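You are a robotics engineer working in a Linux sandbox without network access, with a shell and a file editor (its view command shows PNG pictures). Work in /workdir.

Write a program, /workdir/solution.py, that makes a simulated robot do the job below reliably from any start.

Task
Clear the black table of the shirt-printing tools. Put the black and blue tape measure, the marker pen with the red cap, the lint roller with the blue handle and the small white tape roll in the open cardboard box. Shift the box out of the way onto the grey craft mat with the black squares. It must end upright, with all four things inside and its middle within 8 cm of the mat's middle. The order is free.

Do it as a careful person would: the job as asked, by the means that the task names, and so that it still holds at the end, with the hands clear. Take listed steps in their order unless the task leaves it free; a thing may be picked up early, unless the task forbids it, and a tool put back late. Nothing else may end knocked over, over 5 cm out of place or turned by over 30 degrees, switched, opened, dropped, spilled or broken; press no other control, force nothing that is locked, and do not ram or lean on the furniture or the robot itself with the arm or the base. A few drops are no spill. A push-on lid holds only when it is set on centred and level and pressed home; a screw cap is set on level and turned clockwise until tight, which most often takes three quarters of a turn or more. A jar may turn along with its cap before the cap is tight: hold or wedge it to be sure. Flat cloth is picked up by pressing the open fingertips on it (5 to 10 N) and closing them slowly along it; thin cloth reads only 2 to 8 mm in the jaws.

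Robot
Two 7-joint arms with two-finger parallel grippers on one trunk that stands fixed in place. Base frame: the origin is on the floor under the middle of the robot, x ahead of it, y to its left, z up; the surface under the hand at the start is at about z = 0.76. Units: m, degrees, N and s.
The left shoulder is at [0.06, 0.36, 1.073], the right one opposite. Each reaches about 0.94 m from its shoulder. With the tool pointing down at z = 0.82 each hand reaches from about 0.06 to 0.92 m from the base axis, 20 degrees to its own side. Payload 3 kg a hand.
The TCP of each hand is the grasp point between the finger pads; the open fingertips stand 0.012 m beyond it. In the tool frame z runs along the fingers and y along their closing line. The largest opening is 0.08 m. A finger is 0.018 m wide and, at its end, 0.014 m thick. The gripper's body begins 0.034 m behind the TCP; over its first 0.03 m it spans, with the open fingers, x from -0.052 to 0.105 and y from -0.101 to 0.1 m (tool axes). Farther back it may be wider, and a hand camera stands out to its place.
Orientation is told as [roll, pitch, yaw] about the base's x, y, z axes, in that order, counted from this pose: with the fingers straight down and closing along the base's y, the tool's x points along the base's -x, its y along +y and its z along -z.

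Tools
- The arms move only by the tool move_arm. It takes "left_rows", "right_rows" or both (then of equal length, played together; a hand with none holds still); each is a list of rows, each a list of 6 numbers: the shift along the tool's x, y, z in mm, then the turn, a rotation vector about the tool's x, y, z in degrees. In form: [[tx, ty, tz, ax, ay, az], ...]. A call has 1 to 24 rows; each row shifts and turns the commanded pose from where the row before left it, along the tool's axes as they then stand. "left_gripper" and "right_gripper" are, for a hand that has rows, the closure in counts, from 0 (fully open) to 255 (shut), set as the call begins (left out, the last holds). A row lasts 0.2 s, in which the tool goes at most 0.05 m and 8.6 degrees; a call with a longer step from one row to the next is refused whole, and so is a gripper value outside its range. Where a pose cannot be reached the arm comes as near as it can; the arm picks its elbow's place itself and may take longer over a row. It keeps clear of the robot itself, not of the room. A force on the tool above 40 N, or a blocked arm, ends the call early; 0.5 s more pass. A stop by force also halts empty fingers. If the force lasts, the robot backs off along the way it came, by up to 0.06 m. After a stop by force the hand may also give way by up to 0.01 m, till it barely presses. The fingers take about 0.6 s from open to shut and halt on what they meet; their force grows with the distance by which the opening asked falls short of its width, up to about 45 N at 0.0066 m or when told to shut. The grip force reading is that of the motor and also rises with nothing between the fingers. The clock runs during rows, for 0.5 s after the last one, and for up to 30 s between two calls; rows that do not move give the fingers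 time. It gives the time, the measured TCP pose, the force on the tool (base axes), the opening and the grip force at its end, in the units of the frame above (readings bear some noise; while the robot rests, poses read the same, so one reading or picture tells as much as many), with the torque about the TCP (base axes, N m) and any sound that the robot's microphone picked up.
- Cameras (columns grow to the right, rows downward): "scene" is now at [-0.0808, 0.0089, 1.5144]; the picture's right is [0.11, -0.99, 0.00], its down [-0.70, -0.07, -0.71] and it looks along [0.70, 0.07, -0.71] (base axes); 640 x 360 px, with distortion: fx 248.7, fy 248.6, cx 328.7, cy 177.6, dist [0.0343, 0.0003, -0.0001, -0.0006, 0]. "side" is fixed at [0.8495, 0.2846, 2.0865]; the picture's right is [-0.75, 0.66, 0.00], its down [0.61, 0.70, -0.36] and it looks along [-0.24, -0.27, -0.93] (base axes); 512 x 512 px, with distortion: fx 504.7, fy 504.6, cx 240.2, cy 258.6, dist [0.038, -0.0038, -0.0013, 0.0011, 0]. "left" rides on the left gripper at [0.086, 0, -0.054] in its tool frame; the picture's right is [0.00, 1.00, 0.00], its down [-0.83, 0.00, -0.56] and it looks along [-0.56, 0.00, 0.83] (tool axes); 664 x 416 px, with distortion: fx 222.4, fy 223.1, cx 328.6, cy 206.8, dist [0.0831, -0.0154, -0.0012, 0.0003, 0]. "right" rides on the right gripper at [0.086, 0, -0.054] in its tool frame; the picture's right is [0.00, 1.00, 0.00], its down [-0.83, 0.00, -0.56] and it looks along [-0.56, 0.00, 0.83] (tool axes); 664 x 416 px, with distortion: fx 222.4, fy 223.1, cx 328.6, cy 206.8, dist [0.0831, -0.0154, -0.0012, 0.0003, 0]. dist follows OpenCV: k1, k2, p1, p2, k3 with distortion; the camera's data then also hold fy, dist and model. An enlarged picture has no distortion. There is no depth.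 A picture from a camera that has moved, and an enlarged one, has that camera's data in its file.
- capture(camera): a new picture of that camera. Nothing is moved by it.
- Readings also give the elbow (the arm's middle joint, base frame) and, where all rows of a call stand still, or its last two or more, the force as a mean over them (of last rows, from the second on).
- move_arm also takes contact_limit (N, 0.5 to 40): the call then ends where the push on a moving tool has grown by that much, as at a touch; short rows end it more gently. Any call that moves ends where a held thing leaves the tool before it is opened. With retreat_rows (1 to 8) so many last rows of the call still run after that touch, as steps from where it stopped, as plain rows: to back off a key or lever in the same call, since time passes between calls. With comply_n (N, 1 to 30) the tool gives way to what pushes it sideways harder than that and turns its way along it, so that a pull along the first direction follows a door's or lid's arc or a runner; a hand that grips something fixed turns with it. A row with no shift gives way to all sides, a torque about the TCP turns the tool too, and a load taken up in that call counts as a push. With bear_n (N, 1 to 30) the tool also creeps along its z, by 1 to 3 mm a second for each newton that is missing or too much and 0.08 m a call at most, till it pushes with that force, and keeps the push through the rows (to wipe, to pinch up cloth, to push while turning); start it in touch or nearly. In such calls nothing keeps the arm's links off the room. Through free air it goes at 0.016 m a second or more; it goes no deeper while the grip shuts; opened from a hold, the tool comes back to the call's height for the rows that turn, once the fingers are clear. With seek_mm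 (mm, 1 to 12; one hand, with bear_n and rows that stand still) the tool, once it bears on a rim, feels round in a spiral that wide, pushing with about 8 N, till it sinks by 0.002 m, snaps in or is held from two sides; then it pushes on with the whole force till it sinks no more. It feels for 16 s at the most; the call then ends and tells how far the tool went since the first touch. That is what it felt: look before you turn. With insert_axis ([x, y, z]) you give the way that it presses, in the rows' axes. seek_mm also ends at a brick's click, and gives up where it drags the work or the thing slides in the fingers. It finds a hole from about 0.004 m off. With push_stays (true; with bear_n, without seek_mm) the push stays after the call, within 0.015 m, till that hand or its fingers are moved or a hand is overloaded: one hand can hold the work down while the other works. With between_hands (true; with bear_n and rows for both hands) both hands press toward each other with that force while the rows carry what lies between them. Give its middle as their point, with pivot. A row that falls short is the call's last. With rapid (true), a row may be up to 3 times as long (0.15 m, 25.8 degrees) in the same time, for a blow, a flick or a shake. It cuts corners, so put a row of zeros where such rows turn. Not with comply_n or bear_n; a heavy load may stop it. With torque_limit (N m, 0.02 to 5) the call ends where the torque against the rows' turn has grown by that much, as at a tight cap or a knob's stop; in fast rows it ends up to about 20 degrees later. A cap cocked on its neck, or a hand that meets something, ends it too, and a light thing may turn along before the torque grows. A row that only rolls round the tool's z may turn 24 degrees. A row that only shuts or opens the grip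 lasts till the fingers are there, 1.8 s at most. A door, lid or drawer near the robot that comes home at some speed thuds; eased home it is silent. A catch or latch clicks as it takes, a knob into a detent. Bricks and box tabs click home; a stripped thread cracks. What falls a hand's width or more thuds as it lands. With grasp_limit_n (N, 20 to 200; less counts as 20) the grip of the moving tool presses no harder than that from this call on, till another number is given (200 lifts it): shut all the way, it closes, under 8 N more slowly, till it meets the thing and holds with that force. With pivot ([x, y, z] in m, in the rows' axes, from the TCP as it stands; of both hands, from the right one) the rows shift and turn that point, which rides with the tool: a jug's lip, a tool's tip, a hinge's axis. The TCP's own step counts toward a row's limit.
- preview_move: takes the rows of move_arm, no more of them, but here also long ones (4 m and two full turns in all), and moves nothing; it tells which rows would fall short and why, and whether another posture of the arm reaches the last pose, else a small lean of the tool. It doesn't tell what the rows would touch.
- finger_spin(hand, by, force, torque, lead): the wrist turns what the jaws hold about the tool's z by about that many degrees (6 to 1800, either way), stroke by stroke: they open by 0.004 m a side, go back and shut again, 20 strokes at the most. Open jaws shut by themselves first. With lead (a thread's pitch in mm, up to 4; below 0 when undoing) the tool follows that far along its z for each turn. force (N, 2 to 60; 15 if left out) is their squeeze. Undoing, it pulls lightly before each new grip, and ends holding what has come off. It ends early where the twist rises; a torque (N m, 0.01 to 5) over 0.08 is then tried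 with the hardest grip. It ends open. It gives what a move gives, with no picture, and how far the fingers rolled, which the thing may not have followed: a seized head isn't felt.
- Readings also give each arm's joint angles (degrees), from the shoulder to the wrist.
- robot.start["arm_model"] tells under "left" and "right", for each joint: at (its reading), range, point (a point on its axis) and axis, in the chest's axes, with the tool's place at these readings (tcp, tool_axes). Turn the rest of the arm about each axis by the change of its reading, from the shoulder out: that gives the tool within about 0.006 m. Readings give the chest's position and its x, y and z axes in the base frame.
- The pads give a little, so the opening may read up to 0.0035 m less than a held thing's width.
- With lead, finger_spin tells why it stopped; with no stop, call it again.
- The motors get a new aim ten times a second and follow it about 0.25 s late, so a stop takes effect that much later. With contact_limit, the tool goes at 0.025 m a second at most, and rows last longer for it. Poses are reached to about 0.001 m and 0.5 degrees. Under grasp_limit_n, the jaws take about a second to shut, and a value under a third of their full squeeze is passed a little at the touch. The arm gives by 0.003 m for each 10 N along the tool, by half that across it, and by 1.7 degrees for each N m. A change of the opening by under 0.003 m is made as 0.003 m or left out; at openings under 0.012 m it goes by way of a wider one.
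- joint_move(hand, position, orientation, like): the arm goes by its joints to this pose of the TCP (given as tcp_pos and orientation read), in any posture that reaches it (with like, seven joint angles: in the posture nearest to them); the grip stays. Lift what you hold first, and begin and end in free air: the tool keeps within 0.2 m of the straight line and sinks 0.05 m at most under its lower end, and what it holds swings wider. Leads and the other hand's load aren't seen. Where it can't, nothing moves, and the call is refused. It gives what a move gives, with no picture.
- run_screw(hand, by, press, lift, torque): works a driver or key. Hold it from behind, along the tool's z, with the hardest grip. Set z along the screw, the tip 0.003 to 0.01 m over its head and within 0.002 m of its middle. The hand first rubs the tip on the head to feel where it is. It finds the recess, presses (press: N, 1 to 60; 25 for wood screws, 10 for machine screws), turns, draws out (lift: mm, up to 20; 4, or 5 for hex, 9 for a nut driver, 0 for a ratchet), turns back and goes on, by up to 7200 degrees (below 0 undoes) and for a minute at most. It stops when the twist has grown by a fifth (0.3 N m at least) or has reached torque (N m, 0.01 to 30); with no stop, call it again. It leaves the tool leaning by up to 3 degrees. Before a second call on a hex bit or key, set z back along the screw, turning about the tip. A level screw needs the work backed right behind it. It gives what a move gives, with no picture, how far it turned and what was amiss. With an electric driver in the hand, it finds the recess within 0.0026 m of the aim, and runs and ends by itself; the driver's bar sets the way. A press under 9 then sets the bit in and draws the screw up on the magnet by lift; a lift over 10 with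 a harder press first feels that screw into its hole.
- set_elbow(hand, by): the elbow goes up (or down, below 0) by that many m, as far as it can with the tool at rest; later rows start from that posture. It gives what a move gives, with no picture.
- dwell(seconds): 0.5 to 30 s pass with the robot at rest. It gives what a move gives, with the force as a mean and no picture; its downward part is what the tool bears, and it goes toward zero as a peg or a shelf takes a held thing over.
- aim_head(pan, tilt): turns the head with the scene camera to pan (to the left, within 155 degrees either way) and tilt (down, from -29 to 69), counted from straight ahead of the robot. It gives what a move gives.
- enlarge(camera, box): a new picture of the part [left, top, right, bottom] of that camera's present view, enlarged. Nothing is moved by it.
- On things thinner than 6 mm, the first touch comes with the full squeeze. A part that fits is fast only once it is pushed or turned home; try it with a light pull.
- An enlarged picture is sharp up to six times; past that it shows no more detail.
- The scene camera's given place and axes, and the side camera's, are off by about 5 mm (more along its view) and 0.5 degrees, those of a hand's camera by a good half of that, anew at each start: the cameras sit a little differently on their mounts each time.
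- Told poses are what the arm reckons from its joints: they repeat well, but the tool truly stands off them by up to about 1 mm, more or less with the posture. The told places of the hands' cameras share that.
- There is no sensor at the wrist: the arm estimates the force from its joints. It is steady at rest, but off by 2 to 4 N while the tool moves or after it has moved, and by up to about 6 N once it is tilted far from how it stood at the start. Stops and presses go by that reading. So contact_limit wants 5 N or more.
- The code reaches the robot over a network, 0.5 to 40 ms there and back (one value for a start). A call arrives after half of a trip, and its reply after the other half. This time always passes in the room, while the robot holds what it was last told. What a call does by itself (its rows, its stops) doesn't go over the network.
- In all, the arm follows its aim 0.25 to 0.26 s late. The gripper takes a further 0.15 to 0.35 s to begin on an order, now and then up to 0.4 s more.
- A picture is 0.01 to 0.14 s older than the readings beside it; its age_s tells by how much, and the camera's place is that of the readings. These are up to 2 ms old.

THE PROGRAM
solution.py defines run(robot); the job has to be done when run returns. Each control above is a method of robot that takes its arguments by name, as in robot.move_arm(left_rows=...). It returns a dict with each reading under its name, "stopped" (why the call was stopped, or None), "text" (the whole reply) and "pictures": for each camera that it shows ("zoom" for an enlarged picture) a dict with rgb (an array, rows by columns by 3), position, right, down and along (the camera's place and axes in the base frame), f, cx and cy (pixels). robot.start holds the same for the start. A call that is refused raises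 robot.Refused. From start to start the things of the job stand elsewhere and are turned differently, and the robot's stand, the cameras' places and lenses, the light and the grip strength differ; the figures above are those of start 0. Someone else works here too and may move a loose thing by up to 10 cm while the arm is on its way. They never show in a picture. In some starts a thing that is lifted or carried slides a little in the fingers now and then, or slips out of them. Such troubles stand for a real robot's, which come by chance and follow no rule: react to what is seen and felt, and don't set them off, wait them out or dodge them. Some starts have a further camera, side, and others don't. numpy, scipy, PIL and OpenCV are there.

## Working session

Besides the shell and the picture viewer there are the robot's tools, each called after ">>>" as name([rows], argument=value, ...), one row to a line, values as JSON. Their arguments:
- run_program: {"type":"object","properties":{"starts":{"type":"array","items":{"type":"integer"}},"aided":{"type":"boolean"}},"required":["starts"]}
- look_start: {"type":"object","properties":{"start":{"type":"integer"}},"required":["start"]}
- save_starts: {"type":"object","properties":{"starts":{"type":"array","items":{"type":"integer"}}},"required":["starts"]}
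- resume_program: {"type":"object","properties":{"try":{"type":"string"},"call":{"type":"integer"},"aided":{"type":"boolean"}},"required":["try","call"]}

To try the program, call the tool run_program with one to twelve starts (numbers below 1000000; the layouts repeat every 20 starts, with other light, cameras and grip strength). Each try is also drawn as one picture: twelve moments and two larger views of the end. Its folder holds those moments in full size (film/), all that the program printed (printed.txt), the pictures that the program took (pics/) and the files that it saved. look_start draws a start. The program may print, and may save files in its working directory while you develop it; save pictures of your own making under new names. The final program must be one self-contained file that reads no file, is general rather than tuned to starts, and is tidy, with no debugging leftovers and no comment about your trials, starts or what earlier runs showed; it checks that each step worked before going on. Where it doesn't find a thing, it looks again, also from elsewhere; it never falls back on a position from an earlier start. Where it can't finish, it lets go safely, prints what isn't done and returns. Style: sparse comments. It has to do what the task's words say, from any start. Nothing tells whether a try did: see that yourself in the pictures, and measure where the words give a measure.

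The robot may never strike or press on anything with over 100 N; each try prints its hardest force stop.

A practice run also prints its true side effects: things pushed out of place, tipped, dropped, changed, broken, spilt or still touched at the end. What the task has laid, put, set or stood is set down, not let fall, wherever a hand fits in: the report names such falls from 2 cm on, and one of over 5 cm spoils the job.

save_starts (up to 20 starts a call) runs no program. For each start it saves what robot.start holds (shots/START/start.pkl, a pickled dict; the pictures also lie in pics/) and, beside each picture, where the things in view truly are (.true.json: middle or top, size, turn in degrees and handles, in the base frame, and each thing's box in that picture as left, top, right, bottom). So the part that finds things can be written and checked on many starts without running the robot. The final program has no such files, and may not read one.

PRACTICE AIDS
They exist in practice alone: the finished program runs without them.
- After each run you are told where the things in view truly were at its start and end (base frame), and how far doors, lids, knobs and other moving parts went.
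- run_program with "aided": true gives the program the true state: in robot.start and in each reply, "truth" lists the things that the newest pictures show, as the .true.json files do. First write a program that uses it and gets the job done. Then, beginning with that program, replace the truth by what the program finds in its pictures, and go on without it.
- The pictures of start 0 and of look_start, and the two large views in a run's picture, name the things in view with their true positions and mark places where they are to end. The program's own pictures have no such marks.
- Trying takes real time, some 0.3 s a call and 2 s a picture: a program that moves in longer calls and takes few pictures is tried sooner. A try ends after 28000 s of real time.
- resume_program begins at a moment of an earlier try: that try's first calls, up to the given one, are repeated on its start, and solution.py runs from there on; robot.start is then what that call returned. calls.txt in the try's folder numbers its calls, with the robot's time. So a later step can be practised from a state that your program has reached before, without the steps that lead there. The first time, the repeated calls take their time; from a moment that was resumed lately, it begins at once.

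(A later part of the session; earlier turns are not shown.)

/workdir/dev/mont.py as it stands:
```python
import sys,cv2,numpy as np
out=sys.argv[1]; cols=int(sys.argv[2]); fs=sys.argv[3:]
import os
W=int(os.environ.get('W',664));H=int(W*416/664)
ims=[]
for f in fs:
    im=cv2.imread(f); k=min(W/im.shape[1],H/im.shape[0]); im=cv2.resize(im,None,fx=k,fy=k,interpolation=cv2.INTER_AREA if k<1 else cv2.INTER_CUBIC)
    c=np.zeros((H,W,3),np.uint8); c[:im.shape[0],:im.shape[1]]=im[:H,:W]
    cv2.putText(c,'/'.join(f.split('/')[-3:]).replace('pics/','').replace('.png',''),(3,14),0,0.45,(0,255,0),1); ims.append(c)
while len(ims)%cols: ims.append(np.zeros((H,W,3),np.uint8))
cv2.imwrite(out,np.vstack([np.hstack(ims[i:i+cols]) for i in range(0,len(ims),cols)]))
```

>>> run_program(starts=[13], aided=true)

```text
start 13: the program ran to its end; ended at 74 s after 53 calls; force stops 0; side effects: none; picture: runs/005_start13/film.png
truly, at the start (base frame, m): tape measure middle [0.318, -0.208, 0.793], turned 44.0 degrees; open cardboard box middle [0.487, 0.008, 0.84], turned -90.0 degrees; marker pen middle [0.375, 0.367, 0.769], turned 174.0 degrees; lint roller middle [0.267, -0.05, 0.786], turned -90.0 degrees; white tape roll middle [0.28, 0.127, 0.769], turned 125.0 degrees; craft mat middle [0.89, 0.04, 0.761], turned -90.0 degrees
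truly, at the end (base frame, m): tape measure middle [0.318, -0.208, 0.793], turned 44.0 degrees; open cardboard box middle [0.485, -0.01, 0.84], turned -80.0 degrees; marker pen middle [0.375, 0.367, 0.769], turned 174.0 degrees; lint roller middle [0.267, -0.05, 0.786], turned -90.0 degrees; white tape roll middle [0.28, 0.127, 0.769], turned 125.0 degrees; craft mat middle [0.89, 0.04, 0.761], turned -90.0 degrees; wave transfer middle [0.565, 0.245, 0.76], its own corners [[0.52, 0.299, 0.76], [0.511, 0.199, 0.76], [0.61, 0.191, 0.76], [0.619, 0.29, 0.76]], 100% lying open; flower transfer middle [0.57, 0.37, 0.76], its own corners [[0.515, 0.414, 0.76], [0.526, 0.315, 0.76], [0.625, 0.325, 0.76], [0.615, 0.425, 0.76]], 100% lying open; blank fabric patch middle [0.4, 0.47, 0.761], its own corners [[0.357, 0.512, 0.761], [0.363, 0.422, 0.761], [0.443, 0.428, 0.761], [0.437, 0.518, 0.761]], 100% lying open; blank photo plate middle [0.6, 0.52, 0.761], turned -87.0 degrees; sticky roll middle [0.267, -0.104, 0.786], turned to 0.0 degrees (shut 0.0, open 360.0); heat tape roll middle [0.725, 0.435, 0.767], turned -90.0 degrees
truly, parts that move: sticky roll turns from 0 (shut) to 360 (open) degrees: 0 at the start, 0 to 0 on the way, 0 at the end
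[0.49 0.01 0.84] -90.0
[0.516, 0.0097, 0.7849] (array([0.487, 0.008, 0.84 ]), -90.0, 0)
[0.026, 0.035] [0.5156, 0.0446, 0.7855] (array([0.488, 0.022, 0.84 ]), -89.0, 0) tcp-box [ 0.0246  0.0206 -0.0545]
[0.026, -0.035] [0.5157, -0.0253, 0.7852] (array([ 0.492, -0.009,  0.84 ]), -91.0, 0) tcp-box [ 0.0207 -0.0183 -0.0548]
[0.026, -0.014] [0.5159, -0.0034, 0.7848] (array([ 0.492, -0.009,  0.84 ]), -91.0, 0) tcp-box [ 0.0209  0.0036 -0.0552]
[0.0, -0.014] [0.4905, -0.0042, 0.7852] (array([ 0.47 , -0.008,  0.84 ]), -90.0, 0) tcp-box [ 0.0175  0.0018 -0.0548]
[0.04, -0.014] [0.53, -0.0043, 0.7851] (array([ 0.489, -0.008,  0.84 ]), -90.0, 0) tcp-box [ 0.038   0.0017 -0.0549]
[0.015, -0.014] [0.5044, -0.0042, 0.7851] (array([ 0.485, -0.008,  0.84 ]), -90.0, 0) tcp-box [ 0.0164  0.0018 -0.0549]
-43 [0.4883, -0.0058, 0.7858] (array([ 0.483, -0.008,  0.84 ]), -90.0, 0) rel -43.0
-47 [0.488, -0.0057, 0.7846] (array([ 0.483, -0.008,  0.84 ]), -90.0, 0) rel -47.0
-50 [0.4877, -0.0067, 0.785] (array([ 0.483, -0.008,  0.84 ]), -90.0, 0) rel -50.0
-53 [0.4876, -0.0058, 0.785] (array([ 0.484, -0.008,  0.84 ]), -91.0, 0) rel -52.0
-56 [0.4881, -0.0057, 0.7851] (array([ 0.486, -0.008,  0.84 ]), -91.0, 0) rel -55.0
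-60 [0.4882, -0.0061, 0.7853] (array([ 0.486, -0.009,  0.84 ]), -95.0, 0) rel -55.0
-65 [0.4887, -0.0056, 0.7848] (array([ 0.486, -0.008,  0.84 ]), -101.0, 0) rel -54.0
-30 [0.5073, -0.006, 0.7845] (array([ 0.486, -0.008,  0.84 ]), -101.0, 0) rel -19.0
0 [0.5078, -0.0067, 0.7858] (array([ 0.485, -0.008,  0.84 ]), -100.0, 0) rel 10.0
43 [0.4882, -0.0052, 0.7844] (array([ 0.485, -0.008,  0.84 ]), -100.0, 0) rel 53.0
50 [0.4879, -0.0067, 0.7846] (array([ 0.484, -0.009,  0.84 ]), -95.0, 0) rel 55.0
56 [0.4878, -0.0053, 0.7852] (array([ 0.485, -0.008,  0.841]), -89.0, 0) rel 55.0
65 [0.4885, -0.006, 0.7852] (array([ 0.486, -0.01 ,  0.84 ]), -80.0, 0) rel 55.0
STOP stopped in row 7 (left hand): the force on the tool changed by as much as was asked; the commanded pose now lies on the row's line, as far along as the tool got
floor [0.4888, -0.0069, 0.7785] [-0.1, -1.0, 0.7]
STOP stopped in row 8 (left hand): the force on the tool changed by as much as was asked; the commanded pose now lies on the row's line, as far along as the tool got
table [0.3888, 0.25, 0.7725] [-1.0, -3.3, 1.0]
```

```bash
cd /workdir
cat > dev/p1_geo.py <<'E'
"""Packs four tools into the cardboard box and shifts the box onto the craft mat.

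The empty box is first lifted off whatever it rests on and set down at the mat's
edge, where both hands reach it. It is loaded there and then carried to the middle.
"""
import itertools

import cv2
import numpy as np
from scipy.optimize import least_squares, minimize
from scipy.spatial.transform import Rotation

TABLE = 0.76
BOX_HEIGHT = 0.16
RIM = TABLE + BOX_HEIGHT
FLOOR = TABLE + 0.007
BOX_INNER = np.array([0.091, 0.121])
BOX_WALL = np.array([0.095, 0.125])
BOX_RIM = np.array([0.0985, 0.128])
BOX_FLAPS = np.array([0.117, 0.146])
MAT_HALF_DEPTH = 0.232

TOOL_DOWN = np.diag([-1.0, 1.0, -1.0])
FULL_OPENING = 0.08
REACH = 0.785
TRAVEL_Z = 1.01
BOX_VIEW_Z = 1.07

RING, MARKER, ROLLER, MEASURE = 'white tape roll', 'marker pen', 'lint roller', 'tape measure'
ORDER = [RING, MARKER, ROLLER, MEASURE]
WHITE, RED, BLUE, DARK = range(4)
CORNERS = np.array([[1, 1], [-1, 1], [-1, -1], [1, -1]])


class GiveUp(Exception):
    pass


def rotation(roll=0.0, pitch=0.0, yaw=0.0):
    return Rotation.from_euler('xyz', [roll, pitch, yaw], degrees=True).as_matrix()


def wrap(angle, period=360.0):
    return (angle + period / 2) % period - period / 2


def at_height(point, z):
    return np.array([point[0], point[1], z])


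def flat_distance(a, b):
    return float(np.hypot(a[0] - b[0], a[1] - b[1]))


class Pose:
    def __init__(self, position, axes):
        self.p, self.R = np.array(position, float), axes

    @classmethod
    def level(cls, position, yaw):
        return cls(position, rotation(yaw=yaw))

    @property
    def yaw(self):
        return float(np.degrees(np.arctan2(self.R[1, 0], self.R[0, 0])))

    def apply(self, points):
        return np.asarray(points) @ self.R.T + self.p

    def inverse(self):
        return Pose(-self.R.T @ self.p, self.R.T)

    def __matmul__(self, other):
        return Pose(self.apply(other.p), self.R @ other.R)


# ---------------------------------------------------------------- room for the hand

# Spheres (x, y, z, radius) that fill each thing.
SPHERES = {
    RING: np.array([[0.016 * np.cos(a), 0.016 * np.sin(a), 0, 0.009] for a in np.arange(10) * np.pi / 5]),
    MARKER: np.array([[x, 0, 0, 0.009] for x in np.linspace(-0.059, 0.059, 11)]),
    ROLLER: np.array([[x, 0, 0, 0.026] for x in np.linspace(0.03, 0.082, 5)]
                     + [[x, y, 0, 0.003] for x in (0.009, 0.105) for y in (-0.023, 0.023)]
                     + [[x, 0, 0, 0.013] for x in np.linspace(-0.085, 0.0, 7)] + [[-0.099, 0, 0, 0.0105]]),
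    MEASURE: np.array([[x, 0, z, 0.016] for x in (-0.02, 0, 0.02) for z in (-0.0175, 0, 0.0175)]),
}


def columns(name, pose, side=1):
    """Upright columns (x, y, radius, z) round a thing; z is their top, or with side -1 their foot."""
    centres, radii = pose.apply(SPHERES[name][:, :3]), SPHERES[name][:, 3]
    return np.column_stack([centres[:, :2], radii, centres[:, 2] + side * radii])


def hand_columns(opening):
    """Columns (x, y, radius, foot) of the upright hand about its TCP; the camera is towards -x."""
    body = [[0, y, 0.021, 0.034] for y in np.linspace(-0.08, 0.08, 11)]
    body += [[0.011 * sx, 0.096 * sy, 0.006, 0.034] for sx, sy in CORNERS]
    block = [[0.047, y, 0.006, 0.036] for y in (-0.01, 0.01)] + [[0.033, 0, 0.017, 0.036]]
    camera = [[-0.102, y, 0.006, 0.045] for y in (-0.007, 0.007)] + [[-0.086, 0, 0.016, 0.034], [-0.05, 0, 0.015, 0.06]]
    wrist = [[0, 0, 0.045, 0.1], [0, 0.06, 0.035, 0.1]]
    fingers = [[0, s * (opening / 2 + out), radius, foot] for s in (-1, 1)
               for out, radius, foot in ((0.006, 0.0095, -0.012), (0.015, 0.012, 0.008))]
    return np.array(body + block + camera + wrist + fingers)


def box_columns(box):
    """Columns along the walls and the flaps that hang outside them."""
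    rings = []
    for half, z in ((BOX_WALL, BOX_HEIGHT), (BOX_FLAPS - 0.006, BOX_HEIGHT - 0.04)):
        corners = CORNERS * half
        outline = np.vstack([np.linspace(a, b, 24, endpoint=False) for a, b in zip(corners, np.roll(corners, 1, 0))])
        rings.append(box.apply(np.column_stack([outline, np.full(len(outline), z)])))
    points = np.vstack(rings)
    return np.column_stack([points[:, :2], np.full(len(points), 0.007), points[:, 2]])


def clearance(moving, frame, obstacles):
    """The least gap between columns lowered to this frame and standing columns; below 0 they overlap."""
    if not obstacles:
        return np.inf
    fixed = np.vstack(obstacles)
    xy = moving[:, :2] @ frame.R[:2, :2].T + frame.p[:2]
    beside = np.linalg.norm(xy[:, None] - fixed[:, :2], axis=2) - moving[:, 2:3] - fixed[:, 2]
    above = moving[:, 3:4] + frame.p[2] - fixed[:, 3]
    return float(np.maximum(beside, above).min())


class Room:
    """Where in the box the TCP may be, for these columns turned by this angle."""

    def __init__(self, moving, angle):
        xy = moving[:, :2] @ rotation(yaw=angle)[:2, :2].T
        low = -BOX_INNER - (xy - moving[:, 2:3]).min(0)
        high = BOX_INNER - (xy + moving[:, 2:3]).max(0)
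        self.middle, self.play = (low + high) / 2, (high - low) / 2

    def spot(self, share):
        return self.middle + np.array(share) * np.maximum(self.play - 0.002, 0)


class Grasp:
    def __init__(self, tcp, yaw, width, opening, cost):
        self.tcp, self.yaw, self.width, self.opening, self.cost = tcp, yaw, width, opening, cost


def grasps(name, pose):
    """Upright grasps of a thing as it lies, such that it will fit into the box with the hand."""
    def heading(axis):
        return np.degrees(np.arctan2(axis[1], axis[0]))

    flips = (0, 180)
    # Each option: yaw, TCP ahead of the thing's middle, TCP above it, width, cost.
    if name == MARKER:
        options = [(pose.yaw + flip, ahead, up, 0.017, abs(ahead - 0.015) + 2 * (up - 0.005))
                   for flip in flips for ahead in (0.015, 0.005, 0.03, 0.045) for up in (0.005, 0.009)]
    elif name == ROLLER:
        options = [(pose.yaw, 0.012, 0.0, 0.052, 0), (pose.yaw + 180, -0.012, 0.0, 0.052, 0.02)]
    elif name == RING and abs(pose.R[2, 2]) > 0.7:
        options = [(yaw, 0, up, 0.05, 2 * (up - 0.005)) for yaw in range(-180, 180, 15) for up in (0.005, 0.01)]
    elif name == RING:
        options = [(heading(pose.R[:, 2]) + 90 + flip, 0, 0.012, 0.018, 0) for flip in flips]
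    elif abs(pose.R[2, 1]) < 0.7:
        options = [(heading(pose.R[:, 1]) + 90 + flip, ahead, 0.012, 0.032, abs(ahead + 0.01))
                   for flip in flips for ahead in (-0.01, 0.0)]
    else:
        options = [(heading(pose.R[:, 2]) + 90 + flip, 0, 0.003, 0.067, 0) for flip in flips]
    for yaw, ahead, up, width, cost in options:
        tcp = Pose.level(pose.p, yaw).apply([ahead, 0, up])
        for spare, dearer in ((0.03, 0), (0.014, 0.02)):
            yield Grasp(tcp, yaw, width, min(width + spare, FULL_OPENING), cost + dearer)

E
cat > dev/p2_see.py <<'E'

class View:
    def __init__(self, picture, blind=()):
        pass

E
cat > dev/p3_job.py <<'E'

# ---------------------------------------------------------------- arms

class Arm:
    def __init__(self, robot, name, side):
        self.robot, self.name, self.side = robot, name, side
        model = robot.start['arm_model'][name]
        self.shoulder = np.array(model['point'][0]) + robot.start['chest position']
        self.pos, self.angles = np.zeros(3), np.zeros(3)
        self.load = None
        self.read(robot.start)
        self.aim_at_reading()

    def read(self, reply):
        self.read_pos = np.array(reply[self.name + '_tcp_pos'])
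        self.read_angles = np.array(reply[self.name + '_orientation'])
        self.width = reply[self.name + '_grip_width']

    def aim_at_reading(self):
        self.pos = self.read_pos
        self.angles = self.angles + wrap(self.read_angles - self.angles)

    @property
    def yaw(self):
        return self.angles[2]

    @property
    def frame(self):
        return Pose(self.read_pos, rotation(*self.read_angles))

    def reach_at(self, z):
        wrist_rise = z + 0.207 - self.shoulder[2]
        return REACH - 0.72 + np.sqrt(max(0.72 ** 2 - wrist_rise ** 2, 0))

    def reaches(self, point):
        return 0.17 < flat_distance(point, self.shoulder) < self.reach_at(point[2])

    def within_reach(self, point):
        offset = (point - self.shoulder)[:2]
        offset *= min(1, self.reach_at(point[2]) / np.linalg.norm(offset))
        return at_height(self.shoulder[:2] + offset, point[2])

    def wrist_yaw(self, point, yaw):
        """The same yaw, counted as the wrist's range allows it at that point, or None."""
        bearing = np.degrees(np.arctan2(point[1] - self.shoulder[1], point[0] - self.shoulder[0]))
        middle = bearing - 45 * self.side
        turn = wrap(yaw - middle)
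        return middle + turn if abs(turn) < 145 else None

    def send(self, rows, **options):
        reply = self.robot.move_arm(**{self.name + '_rows': rows}, **options)
        self.read(reply)
        return not reply['stopped']

    def move(self, pos=None, yaw=None, pitch=0.0, step=0.04, touch=None, opening=None):
        """A straight move; False if it was stopped or fell short."""
        goal = self.pos if pos is None else np.array(pos, float)
        angles = np.array([0.0, pitch, self.yaw if yaw is None else yaw])
        count = int(np.ceil(max(np.linalg.norm(goal - self.pos) / step, np.linalg.norm(angles - self.angles) / 8, 1)))
        points, turns = np.linspace(self.pos, goal, count + 1), np.linspace(self.angles, angles, count + 1)
        axes = [rotation(*turn) @ TOOL_DOWN for turn in turns]
        rows = [np.r_[1000 * axes[i].T @ (points[i + 1] - points[i]),
                      Rotation.from_matrix(axes[i].T @ axes[i + 1]).as_rotvec(degrees=True)].tolist()
                for i in range(count)]
        options = {} if touch is None else {'contact_limit': touch}
        if opening is not None:
            options[self.name + '_gripper'] = self.counts(opening)
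        for first in range(0, count, 24):
            last = min(first + 24, count)
            free = self.send(rows[first:last], **options)
            self.pos, self.angles = points[last], turns[last]
            off = np.linalg.norm(self.read_pos - self.pos), np.abs(wrap(self.read_angles - self.angles)).max()
            if not free or off[0] > 0.005 or off[1] > 2.5:
                self.aim_at_reading()
                return False
        return True

    def to_height(self, z, **options):
        return self.move(at_height(self.pos, z), **options)

    def travel(self, goal, yaw=None, pitch=0.0, opening=None):
        if self.pos[2] < TRAVEL_Z - 0.02 and not self.to_height(TRAVEL_Z):
            return False
        return self.move(goal, yaw, pitch, opening=opening)

    @staticmethod
    def counts(opening):
        return int(round(255 * np.clip(1 - opening / FULL_OPENING, 0, 1)))

    def grip(self, opening):
        self.send([[0.0] * 6], **{self.name + '_gripper': self.counts(opening)})
        if opening > 0 and self.width < min(opening, FULL_OPENING) - 0.004:
            self.send([[0.0] * 6] * 3)

    def park(self):
        home = np.array([0.36, 0.42 * self.side, 1.14])
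        if np.linalg.norm(self.pos - home) > 0.02:
            self.travel(home, 0.0)


class Load:
    """A thing in the hand, with its pose in the hand's frame."""

    def __init__(self, name, pose, width):
        self.name, self.pose, self.width = name, pose, width


# ---------------------------------------------------------------- the job

ROLLER_ANGLE = 46.5
# The hand's angle to the box and its share of the play, across and along, for each thing's usual place.
USUAL_PLACE = {RING: (-30, (1, 1)), MARKER: (0, (1, -1)), ROLLER: (-ROLLER_ANGLE, (0, 1)), MEASURE: (180, (-1, -1))}
# The flat things are then pushed to the box's ends, between these shares.
SWEEP = {RING: ((-1, -1), (1, 1)), MARKER: ((-1, 1), (-1, -1))}
# Hand, TCP, yaw and pitch of the views over the table.
FIRST_VIEWS = [('left', (0.42, 0.26, 1.08), 0, 25), ('right', (0.42, -0.24, 1.08), 0, 25)]
FURTHER_VIEWS = [('left', (0.33, 0.03, 1.05), 0, 10), ('left', (0.55, 0.36, 1.08), -150, 0),
                 ('right', (0.5, -0.3, 1.1), 60, 0), ('left', (0.66, 0.3, 1.12), -40, 0),
                 ('right', (0.33, -0.45, 1.08), -30, 10), ('left', (0.35, 0.4, 1.05), 30, 10)]
BOX_GRIP_DEPTH = 0.024


class Job:
    def __init__(self, robot):
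        self.robot = robot
        self.arms = {'left': Arm(robot, 'left', 1), 'right': Arm(robot, 'right', -1)}
        self.mat = self.box = None
        self.loose = {}
        self.packed = {}

    # ---- looking

    def use(self, arm):
        for other in self.arms.values():
            if other is not arm:
                other.park()
        return arm

    def look(self, arm):
        return self.take_view(arm)

    def view_from(self, hand, position, yaw, pitch):
        arm = self.use(self.arms[hand])
        arm.travel(position, yaw, pitch, opening=None if arm.load else FULL_OPENING)
        return self.look(arm)

    def note_things(self, view, names):
        """Updates the named things that this view shows; gives the names of those."""
        seen = self.see_things(view, names)
        for name, pose in seen.items():
            local = self.box.inverse() @ pose if self.box else None
            if local and np.all(np.abs(local.p[:2]) < BOX_INNER) and local.p[2] < BOX_HEIGHT:
                self.packed[name] = local
                self.loose.pop(name, None)
            else:
                self.loose[name] = pose
                self.packed.pop(name, None)
        return set(seen)

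    def search(self, names, views):
        missing = set(names)
        for name in names:
            self.loose.pop(name, None)
        for where in views:
            if missing:
                missing -= self.note_things(self.view_from(*where), ORDER)
        return missing

    def find_mat(self):
        for where in (('left', (0.62, 0.14, 1.15), 0, 0), ('right', (0.6, -0.1, 1.2), 20, 0),
                      ('left', (0.55, 0.35, 1.25), -20, 0)):
            view = self.view_from(*where)
            self.box = self.box or self.see_box_anywhere(view)
            self.mat = self.see_mat(view)
            if self.mat is not None:
                return
        raise GiveUp('the mat was not found')

    def free_arm_for(self, point):
        free = [arm for arm in self.arms.values() if not arm.load]
        return min(free, key=lambda arm: flat_distance(point, arm.shoulder) - 0.1 * arm.side)

    def find_box(self, tilted=False):
        """Measures the box from above, after a search if it is not where it was."""
        for where in [None] + FIRST_VIEWS + FURTHER_VIEWS:
            if where:
                self.box = self.see_box_anywhere(self.view_from(*where)) or self.box
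            for _ in range(3 if self.box else 0):
                arm = self.use(self.free_arm_for(self.box.p))
                above = arm.within_reach(at_height(self.box.p + [0.0, 0, 0], 1.12))
                arm.travel(above, -90 * arm.side, opening=FULL_OPENING)
                view = self.look(arm)
                box = self.see_box(view, self.box, tilted)
                if box is None:
                    break
                moved, self.box = flat_distance(box.p, self.box.p), box
                if moved < 0.04:
                    return view
        raise GiveUp('the box was not found')

    # ---- the box

    def wall_grasp(self, arm):
        tcp = self.box.apply([-BOX_WALL[0] - 0.001, 0, BOX_HEIGHT - BOX_GRIP_DEPTH])
        return tcp, self.box.yaw - 90 * arm.side

    def carry_box(self, goal):
        """Takes the box by its near wall and sets it down square at the goal, or as near as the arm reaches."""
        arm = self.use(self.free_arm_for(self.box.p))
        tcp, yaw = self.wall_grasp(arm)
        if not arm.travel(at_height(tcp, TRAVEL_Z), yaw, opening=0.07) or not arm.to_height(tcp[2] + 0.05):
            return
        self.look(arm)
        if arm.move(tcp, step=0.005, touch=10):
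            arm.grip(0)
            if 0.006 < arm.width < 0.022:
                rest = RIM - BOX_GRIP_DEPTH + 0.001
                end = arm.within_reach(at_height(goal - [BOX_WALL[0] + 0.004, 0], rest + 0.03))
                self.lift_and_carry(arm, end, rest)
            arm.grip(0.07)
            self.box = Pose.level(at_height(arm.pos, TABLE), arm.yaw + 90 * arm.side) @ Pose.level([0.1, 0, 0], 0)
        arm.to_height(TRAVEL_Z)

    def lift_and_carry(self, arm, end, rest):
        ahead = np.array([end[0], arm.pos[1], 0])
        high = rest + 0.035
        if arm.to_height(high, step=0.01) and arm.width > 0.006:
            (arm.move(at_height(ahead, high), step=0.02)
             and arm.move(at_height(end, high), -90 * arm.side, step=0.02))
        self.look(arm)
        if arm.width > 0.006:
            arm.to_height(rest, step=0.003, touch=8)

    def bring_box(self, goal, tolerance):
        for _ in range(5):
            self.carry_box(goal)
            self.find_box(tilted=True)
            if flat_distance(self.box.p, goal) < tolerance:
                return
        raise GiveUp('the box could not be shifted')

    def loading_spot(self):
        return np.array([self.mat[0] - MAT_HALF_DEPTH - 0.04, np.clip(self.mat[1], -0.04, 0.04)])

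    # ---- picking up

    def plan_grasp(self, name, arm=None, yaw=None):
        pose = self.loose[name]
        arm = arm or min(self.arms.values(), key=lambda a: flat_distance(pose.p, a.shoulder) - 0.08 * a.side)
        obstacles = [columns(other, where) for other, where in self.loose.items() if other != name]
        obstacles.append(box_columns(self.box))
        best = None
        for grasp in grasps(name, pose):
            grasp.yaw = arm.wrist_yaw(grasp.tcp, grasp.yaw)
            if grasp.yaw is None or not arm.reaches(at_height(grasp.tcp, TRAVEL_Z)):
                continue
            grasp.gap = clearance(hand_columns(grasp.opening), Pose.level(grasp.tcp, grasp.yaw), obstacles)
            turn = abs(grasp.yaw + 30 * arm.side) / 2e4 if yaw is None else abs(grasp.yaw - yaw) / 2e3
            grasp.cost += turn - 8 * min(grasp.gap, 0.012)
            if grasp.gap > -0.001 and (best is None or grasp.cost < best.cost):
                best = grasp
        return arm, best

    def sight_grasp(self, arm, name):
        """Looks afresh at the thing under the hand and plans anew; None if it is gone or hemmed in."""
        if name not in self.note_things(self.look(arm), list(self.loose)):
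            del self.loose[name]
        return self.plan_grasp(name, arm, arm.yaw)[1] if name in self.loose else None

    def pick(self, name, arm, grasp):
        self.use(arm)
        for z, leeway in ((TRAVEL_Z, 0.03), (grasp.tcp[2] + 0.07, 0.012)):
            move = arm.travel if z == TRAVEL_Z else arm.move
            if not move(at_height(grasp.tcp, z), grasp.yaw, opening=grasp.opening):
                return False
            grasp = self.sight_grasp(arm, name)
            if grasp is None or flat_distance(grasp.tcp, arm.pos) > leeway or abs(grasp.yaw - arm.yaw) > 20:
                return False
            if not arm.move(at_height(grasp.tcp, z), grasp.yaw, opening=grasp.opening):
                return False
        if not arm.move(grasp.tcp, step=0.005, touch=10):
            return False
        in_hand = arm.frame.inverse() @ self.loose.pop(name)
        arm.grip(0)
        if abs(arm.width - grasp.width) > 0.007:
            arm.grip(grasp.opening)
            return False
        in_hand.p[1] = 0
        arm.load = Load(name, in_hand, arm.width)
        arm.to_height(TRAVEL_Z, step=0.025)
        return self.still_held(arm)

    @staticmethod
    def still_held(arm):
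        if arm.width < arm.load.width / 2:
            arm.load = None
        return arm.load is not None

    # ---- packing

    def plan_place(self, arm):
        """The hand's angle to the box and the TCP's spot in it that leave the load most room."""
        name, held = arm.load.name, arm.load.pose
        load = columns(name, held, -1)
        moving = np.vstack([hand_columns(arm.load.width + 0.008), load])
        z = FLOOR - TABLE - min(load[:, 3].min(), -0.012)
        obstacles = [columns(other, pose) for other, pose in self.packed.items()]
        usual_angle, usual_share = USUAL_PLACE[name]
        angles = (-ROLLER_ANGLE, ROLLER_ANGLE) if name == ROLLER else (-30, -15, 0, 15, 30)
        best = None
        for angle in (a + flip for a in angles for flip in (0, 180)):
            room = Room(moving, angle)
            yaw = arm.wrist_yaw(self.box.p, self.box.yaw + angle)
            if yaw is None or room.play.min() < -0.002:
                continue
            for share in itertools.product((-1, 0, 1), repeat=2):
                spot = at_height(room.spot(share), z)
                if not all(arm.reaches(at_height(self.box.apply(at_height(xy, 0)), TRAVEL_Z)) for xy in (spot, room.middle)):
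                    continue
                usual = (angle, share) == (usual_angle, usual_share)
                worth = min(clearance(moving, Pose.level(spot, angle), obstacles), 0.008)
                worth += 0.008 * usual + 0.1 * min(room.play.min(), 0.008)
                if best is None or worth > best[0]:
                    best = worth, angle, yaw, room, spot, usual
        return best and best[1:]

    def in_box(self, xy, z):
        return at_height(self.box.apply(at_height(xy, 0)), z)

    def lower_into_box(self, arm, angle, yaw, room, spot):
        if arm.load.name == ROLLER:
            # The roller passes the rim more lengthwise than the hand behind it can.
            entry = yaw + np.sign(wrap(angle, 180)) * 12
            if not (arm.move(self.in_box(room.middle, RIM + 0.05), entry)
                    and arm.to_height(RIM - 0.022, step=0.005, touch=8) and arm.move(yaw=yaw)):
                return False
        elif not arm.move(self.in_box(room.middle, RIM + 0.06), yaw):
            return False
        if not (arm.to_height(RIM - 0.05, step=0.005, touch=8) and arm.move(self.in_box(spot, RIM - 0.05), step=0.01)):
            return False
        rest = TABLE + spot[2] + 0.001
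        arm.to_height(rest, step=0.004, touch=8)
        return arm.pos[2] < rest + 0.02

    def sweep(self, arm, angle, start, end):
        """Pushes a flat thing to the box's end with the back of a finger, to leave the middle free."""
        room = Room(hand_columns(0), angle)
        over, low = FLOOR + 0.04, FLOOR + 0.0165
        if (arm.to_height(over) and arm.move(self.in_box(room.spot(start), over), step=0.01, opening=0)):
            arm.grip(0)
            if arm.to_height(low, step=0.004, touch=8) and arm.move(self.in_box(room.spot(end), low), step=0.005, touch=12):
                arm.grip(0.07)

    def stow(self, arm):
        name = arm.load.name
        for _ in range(5):
            place = self.plan_place(arm)
            if place is None:
                raise GiveUp('no place in the box')
            angle, yaw, room, spot, usual = place
            arm.travel(arm.within_reach(self.in_box(room.middle, BOX_VIEW_Z)), yaw)
            if not self.still_held(arm):
                return
            box = self.see_box(self.look(arm), self.box, False)
            self.box = box
            angle, yaw, room, spot, usual = self.plan_place(arm)
            lowered = self.lower_into_box(arm, angle, yaw, room, spot)
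            if lowered and self.still_held(arm):
                self.packed[name] = self.box.inverse() @ arm.frame @ arm.load.pose
                arm.grip(arm.load.width + 0.012)
                arm.load = None
                if usual and name in SWEEP:
                    self.sweep(arm, angle, *SWEEP[name])
            if arm.pos[2] < RIM - 0.045:
                arm.to_height(RIM - 0.05, step=0.015)
                arm.move(self.in_box(room.middle, RIM - 0.05), step=0.01)
            arm.to_height(TRAVEL_Z, step=0.025)
            if arm.load is None or not self.still_held(arm):
                arm.move(arm.within_reach(at_height(arm.pos, BOX_VIEW_Z)), opening=FULL_OPENING)
                view = self.look(arm)
                self.box = self.see_box(view, self.box, False) or self.box
                self.note_things(view, ORDER)
                return
        raise GiveUp('could not stow')

    def pack(self):
        for _ in range(16):
            todo = [name for name in ORDER if name not in self.packed]
            if not todo:
                return
            missing = self.search([name for name in todo if name not in self.loose], FIRST_VIEWS + FURTHER_VIEWS)
            for name in todo:
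                if name in self.loose:
                    arm, grasp = self.plan_grasp(name)
                    if grasp:
                        if self.pick(name, arm, grasp):
                            self.stow(arm)
                        break
            else:
                raise GiveUp('stuck')

    def do(self):
        self.find_mat()
        self.find_box(tilted=True)
        self.bring_box(self.loading_spot(), 0.03)
        self.pack()
        self.find_box()
        self.bring_box(self.mat, 0.05)
        for arm in self.arms.values():
            arm.park()


def run(robot):
    try:
        Job(robot).do()
    except GiveUp as reason:
        print('Not done:', reason)
E
cat > dev/hook_truth.py <<'E'


# ======== dev hooks
import json
LOG=[]
def _take_view(self, arm):
    r=self.robot.capture(camera=arm.name)
    T={t['name']:t for t in r['truth'] if 'size' in t and 'yaw' in t}
    LOG.append(dict(hand=arm.name,tcp=arm.read_pos.tolist(),rpy=arm.read_angles.tolist(),width=arm.width,load=arm.load and [arm.load.name,arm.load.pose.p.tolist(),arm.load.pose.R.tolist()],truth=T))
    json.dump(LOG,open('log.json','w'))
    return T
def _things(self,T,names):
    out={}
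    for n in names:
        if n in T:
            t=T[n]; R=rotation(yaw=t['yaw'])
            if n==MEASURE and t['foot_top_z'][1]-t['foot_top_z'][0]<0.045: R=R@rotation(roll=90)
            out[n]=Pose(t['centre'],R)
    return out
def _box(self,T,*a):
    t=T.get('open cardboard box')
    if not t: return None
    yaw=wrap(t['yaw']+90,180)
    R=rotation(pitch=t['tilt'] if t['tilt']>1 else 0,yaw=yaw)
    return Pose(np.array(t['centre'])+R@[0.003,0.002,-0.08],R)
Job.take_view=_take_view; Job.see_things=_things; Job.see_box=_box; Job.see_box_anywhere=_box
Job.see_mat=lambda self,T: np.array(T['craft mat']['centre'][:2])
_send=Arm.send
def send(self,rows,**o):
    reply=self.robot.move_arm(**{self.name+'_rows':rows},**o); self.read(reply)
    import inspect
    who=[f.function for f in inspect.stack()[1:5] if f.function not in('move','to_height','travel')][0]
    LOGF.write(f"{reply['clock']} {who} {self.name} {len(rows)} {o} {self.read_pos} {self.read_angles} w={self.width} F={reply[self.name+'_wrist_force']} {reply['stopped']}\n"); LOGF.flush()
    if reply['stopped'] or 'sound' in reply['text']: print(reply['clock'],who,self.read_pos,self.width,(reply['stopped'] or '')[:110],[l for l in reply['text'].split('\n') if 'sound' in l])
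    return not reply['stopped']
Arm.send=send
LOGF=open('moves.txt','w')
E
cat > dev/build.sh <<'E'
#!/bin/bash
cd /workdir; cat dev/p1_geo.py dev/p2_see.py dev/p3_job.py "$@" > solution.py; python3 -m py_compile solution.py && wc -l solution.py
E
chmod +x dev/build.sh; dev/build.sh dev/hook_truth.py
```

```text
632 solution.py
```

>>> run_program(starts=[0], aided=true)

```text
start 0: the program ran to its end; ended at 222 s after 138 calls; force stops 0; side effects: none; picture: runs/006_start0/film.png
truly, at the start (base frame, m): tape measure middle [0.348, -0.264, 0.793], turned 29.0 degrees; open cardboard box middle [0.49, 0.06, 0.849], turned -92.0 degrees; marker pen middle [0.358, 0.167, 0.768], turned -167.0 degrees; lint roller middle [0.268, 0.0, 0.786], turned -90.0 degrees; white tape roll middle [0.415, 0.264, 0.769], turned 135.0 degrees; craft mat middle [0.89, 0.09, 0.761], turned -90.0 degrees
truly, at the end (base frame, m): tape measure middle [0.841, 0.072, 0.801], turned 179.0 degrees; open cardboard box middle [0.886, 0.086, 0.842], turned -90.0 degrees; marker pen middle [0.908, 0.014, 0.776], turned 180.0 degrees; lint roller middle [0.88, 0.124, 0.794], turned -47.0 degrees; white tape roll middle [0.941, 0.179, 0.777], turned 126.0 degrees; craft mat middle [0.89, 0.09, 0.761], turned -90.0 degrees; blank fabric patch middle [0.4, 0.52, 0.761], its own corners [[0.357, 0.562, 0.761], [0.363, 0.472, 0.761], [0.443, 0.478, 0.761], [0.437, 0.568, 0.761]], 100% lying open; flower transfer middle [0.57, 0.42, 0.76], its own corners [[0.515, 0.464, 0.76], [0.526, 0.365, 0.76], [0.625, 0.375, 0.76], [0.615, 0.475, 0.76]], 100% lying open
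truly, parts that move: sticky roll turns from 0 (shut) to 360 (open) degrees: 0 at the start, -0.7 to 0 on the way, -0.7 at the end
213.7 lift_and_carry [0.7909 0.0893 0.9097] 0.0119 stopped in row 11 (left hand): the force on the tool changed by as much as was asked; the commanded pose now l []
```

View /workdir/runs/006_start0/film.png

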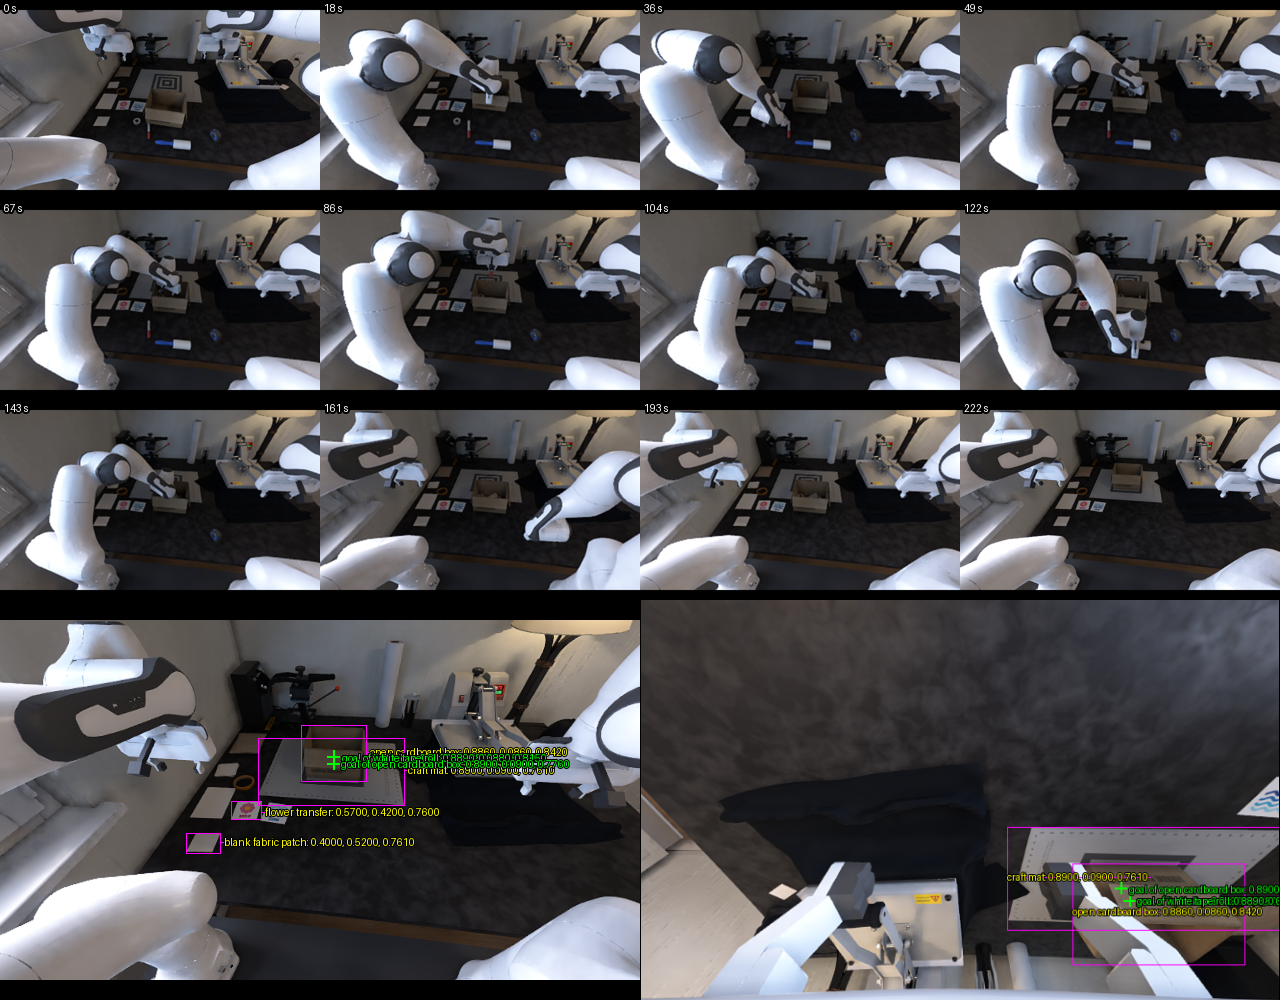

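```bash
cd /workdir/runs/006_start0; ls; ls pics | wc -l; tail -16 moves.txt | cut -c1-190; W=380 python3 /workdir/dev/mont.py /tmp/a.png 5 $(ls pics/*.png | tail -n +5)
```

```text
calls.txt
film
film.png
log.json
moves.txt
pics
printed.txt
solution.py
60
186.4 stow right 6 {} [0.5948 0.0387 1.0105] [  0.    0.  177.7] w=0.0439 F=[2.1, 1.6, -2.1] None
187.9 stow right 2 {'right_gripper': 0} [0.5945 0.0381 1.0696] [  0.    0.  177.8] w=0.0799 F=[1.6, 0.8, -1.7] None
193.1 park right 23 {} [ 0.3593 -0.4204  1.1388] [ 0.2 -0.1  0. ] w=0.0799 F=[1.8, 2.0, -0.8] None
196.8 find_box left 12 {'left_gripper': 0} [0.6224 0.0383 1.1205] [  0.    0.1 -89.8] w=0.0796 F=[-0.5, 0.8, -0.9] None
198.9 carry_box left 4 {'left_gripper': 32} [0.5263 0.0404 1.009 ] [  0.1   0.2 -92. ] w=0.0694 F=[0.1, 0.2, -0.8] None
199.9 carry_box left 2 {} [0.5266 0.0401 0.9467] [  0.1   0.2 -92. ] w=0.0694 F=[-1.4, 1.3, 0.1] None
202.7 carry_box left 11 {'contact_limit': 10} [0.5266 0.0405 0.8967] [  0.1   0.2 -92. ] w=0.0694 F=[1.1, 0.0, 0.1] None
204.2 grip left 1 {'left_gripper': 255} [0.5267 0.0405 0.8968] [ -0.1   0.2 -91.9] w=0.0143 F=[0.7, -0.2, -0.4] None
205.6 lift_and_carry left 4 {} [0.5259 0.0404 0.9316] [ -0.3   0.  -92. ] w=0.0143 F=[-0.8, 0.5, -6.3] None
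209.1 lift_and_carry left 14 {} [0.7895 0.0408 0.9319] [  0.2  -0.1 -92.1] w=0.0133 F=[-0.4, 0.0, -6.4] None
210.9 lift_and_carry left 3 {} [0.7916 0.089  0.9314] [  0.1   0.  -90. ] w=0.0119 F=[0.2, 0.2, -5.4] None
213.7 lift_and_carry left 12 {'contact_limit': 8} [0.7909 0.0893 0.9097] [  0.1  -0.3 -90. ] w=0.0119 F=[-0.3, 0.9, -4.5] stopped in row 11 (left hand): the force on the tool changed by as m
216.0 grip left 1 {'left_gripper': 32} [0.7909 0.0894 0.9104] [ -0.2  -0.2 -90. ] w=0.07 F=[0.6, 0.0, -0.3] None
217.2 carry_box left 3 {} [0.7913 0.0893 1.0094] [ -0.2   0.2 -90. ] w=0.07 F=[0.3, 1.0, -2.1] None
218.5 find_box left 4 {'left_gripper': 0} [0.7628 0.131  1.1198] [ -0.2   0.2 -90. ] w=0.0799 F=[0.3, -0.7, -0.6] None
221.7 park left 13 {} [0.3601 0.4193 1.1411] [ 0.1 -0.4  0.2] w=0.0799 F=[1.2, 0.1, 0.0] None
```

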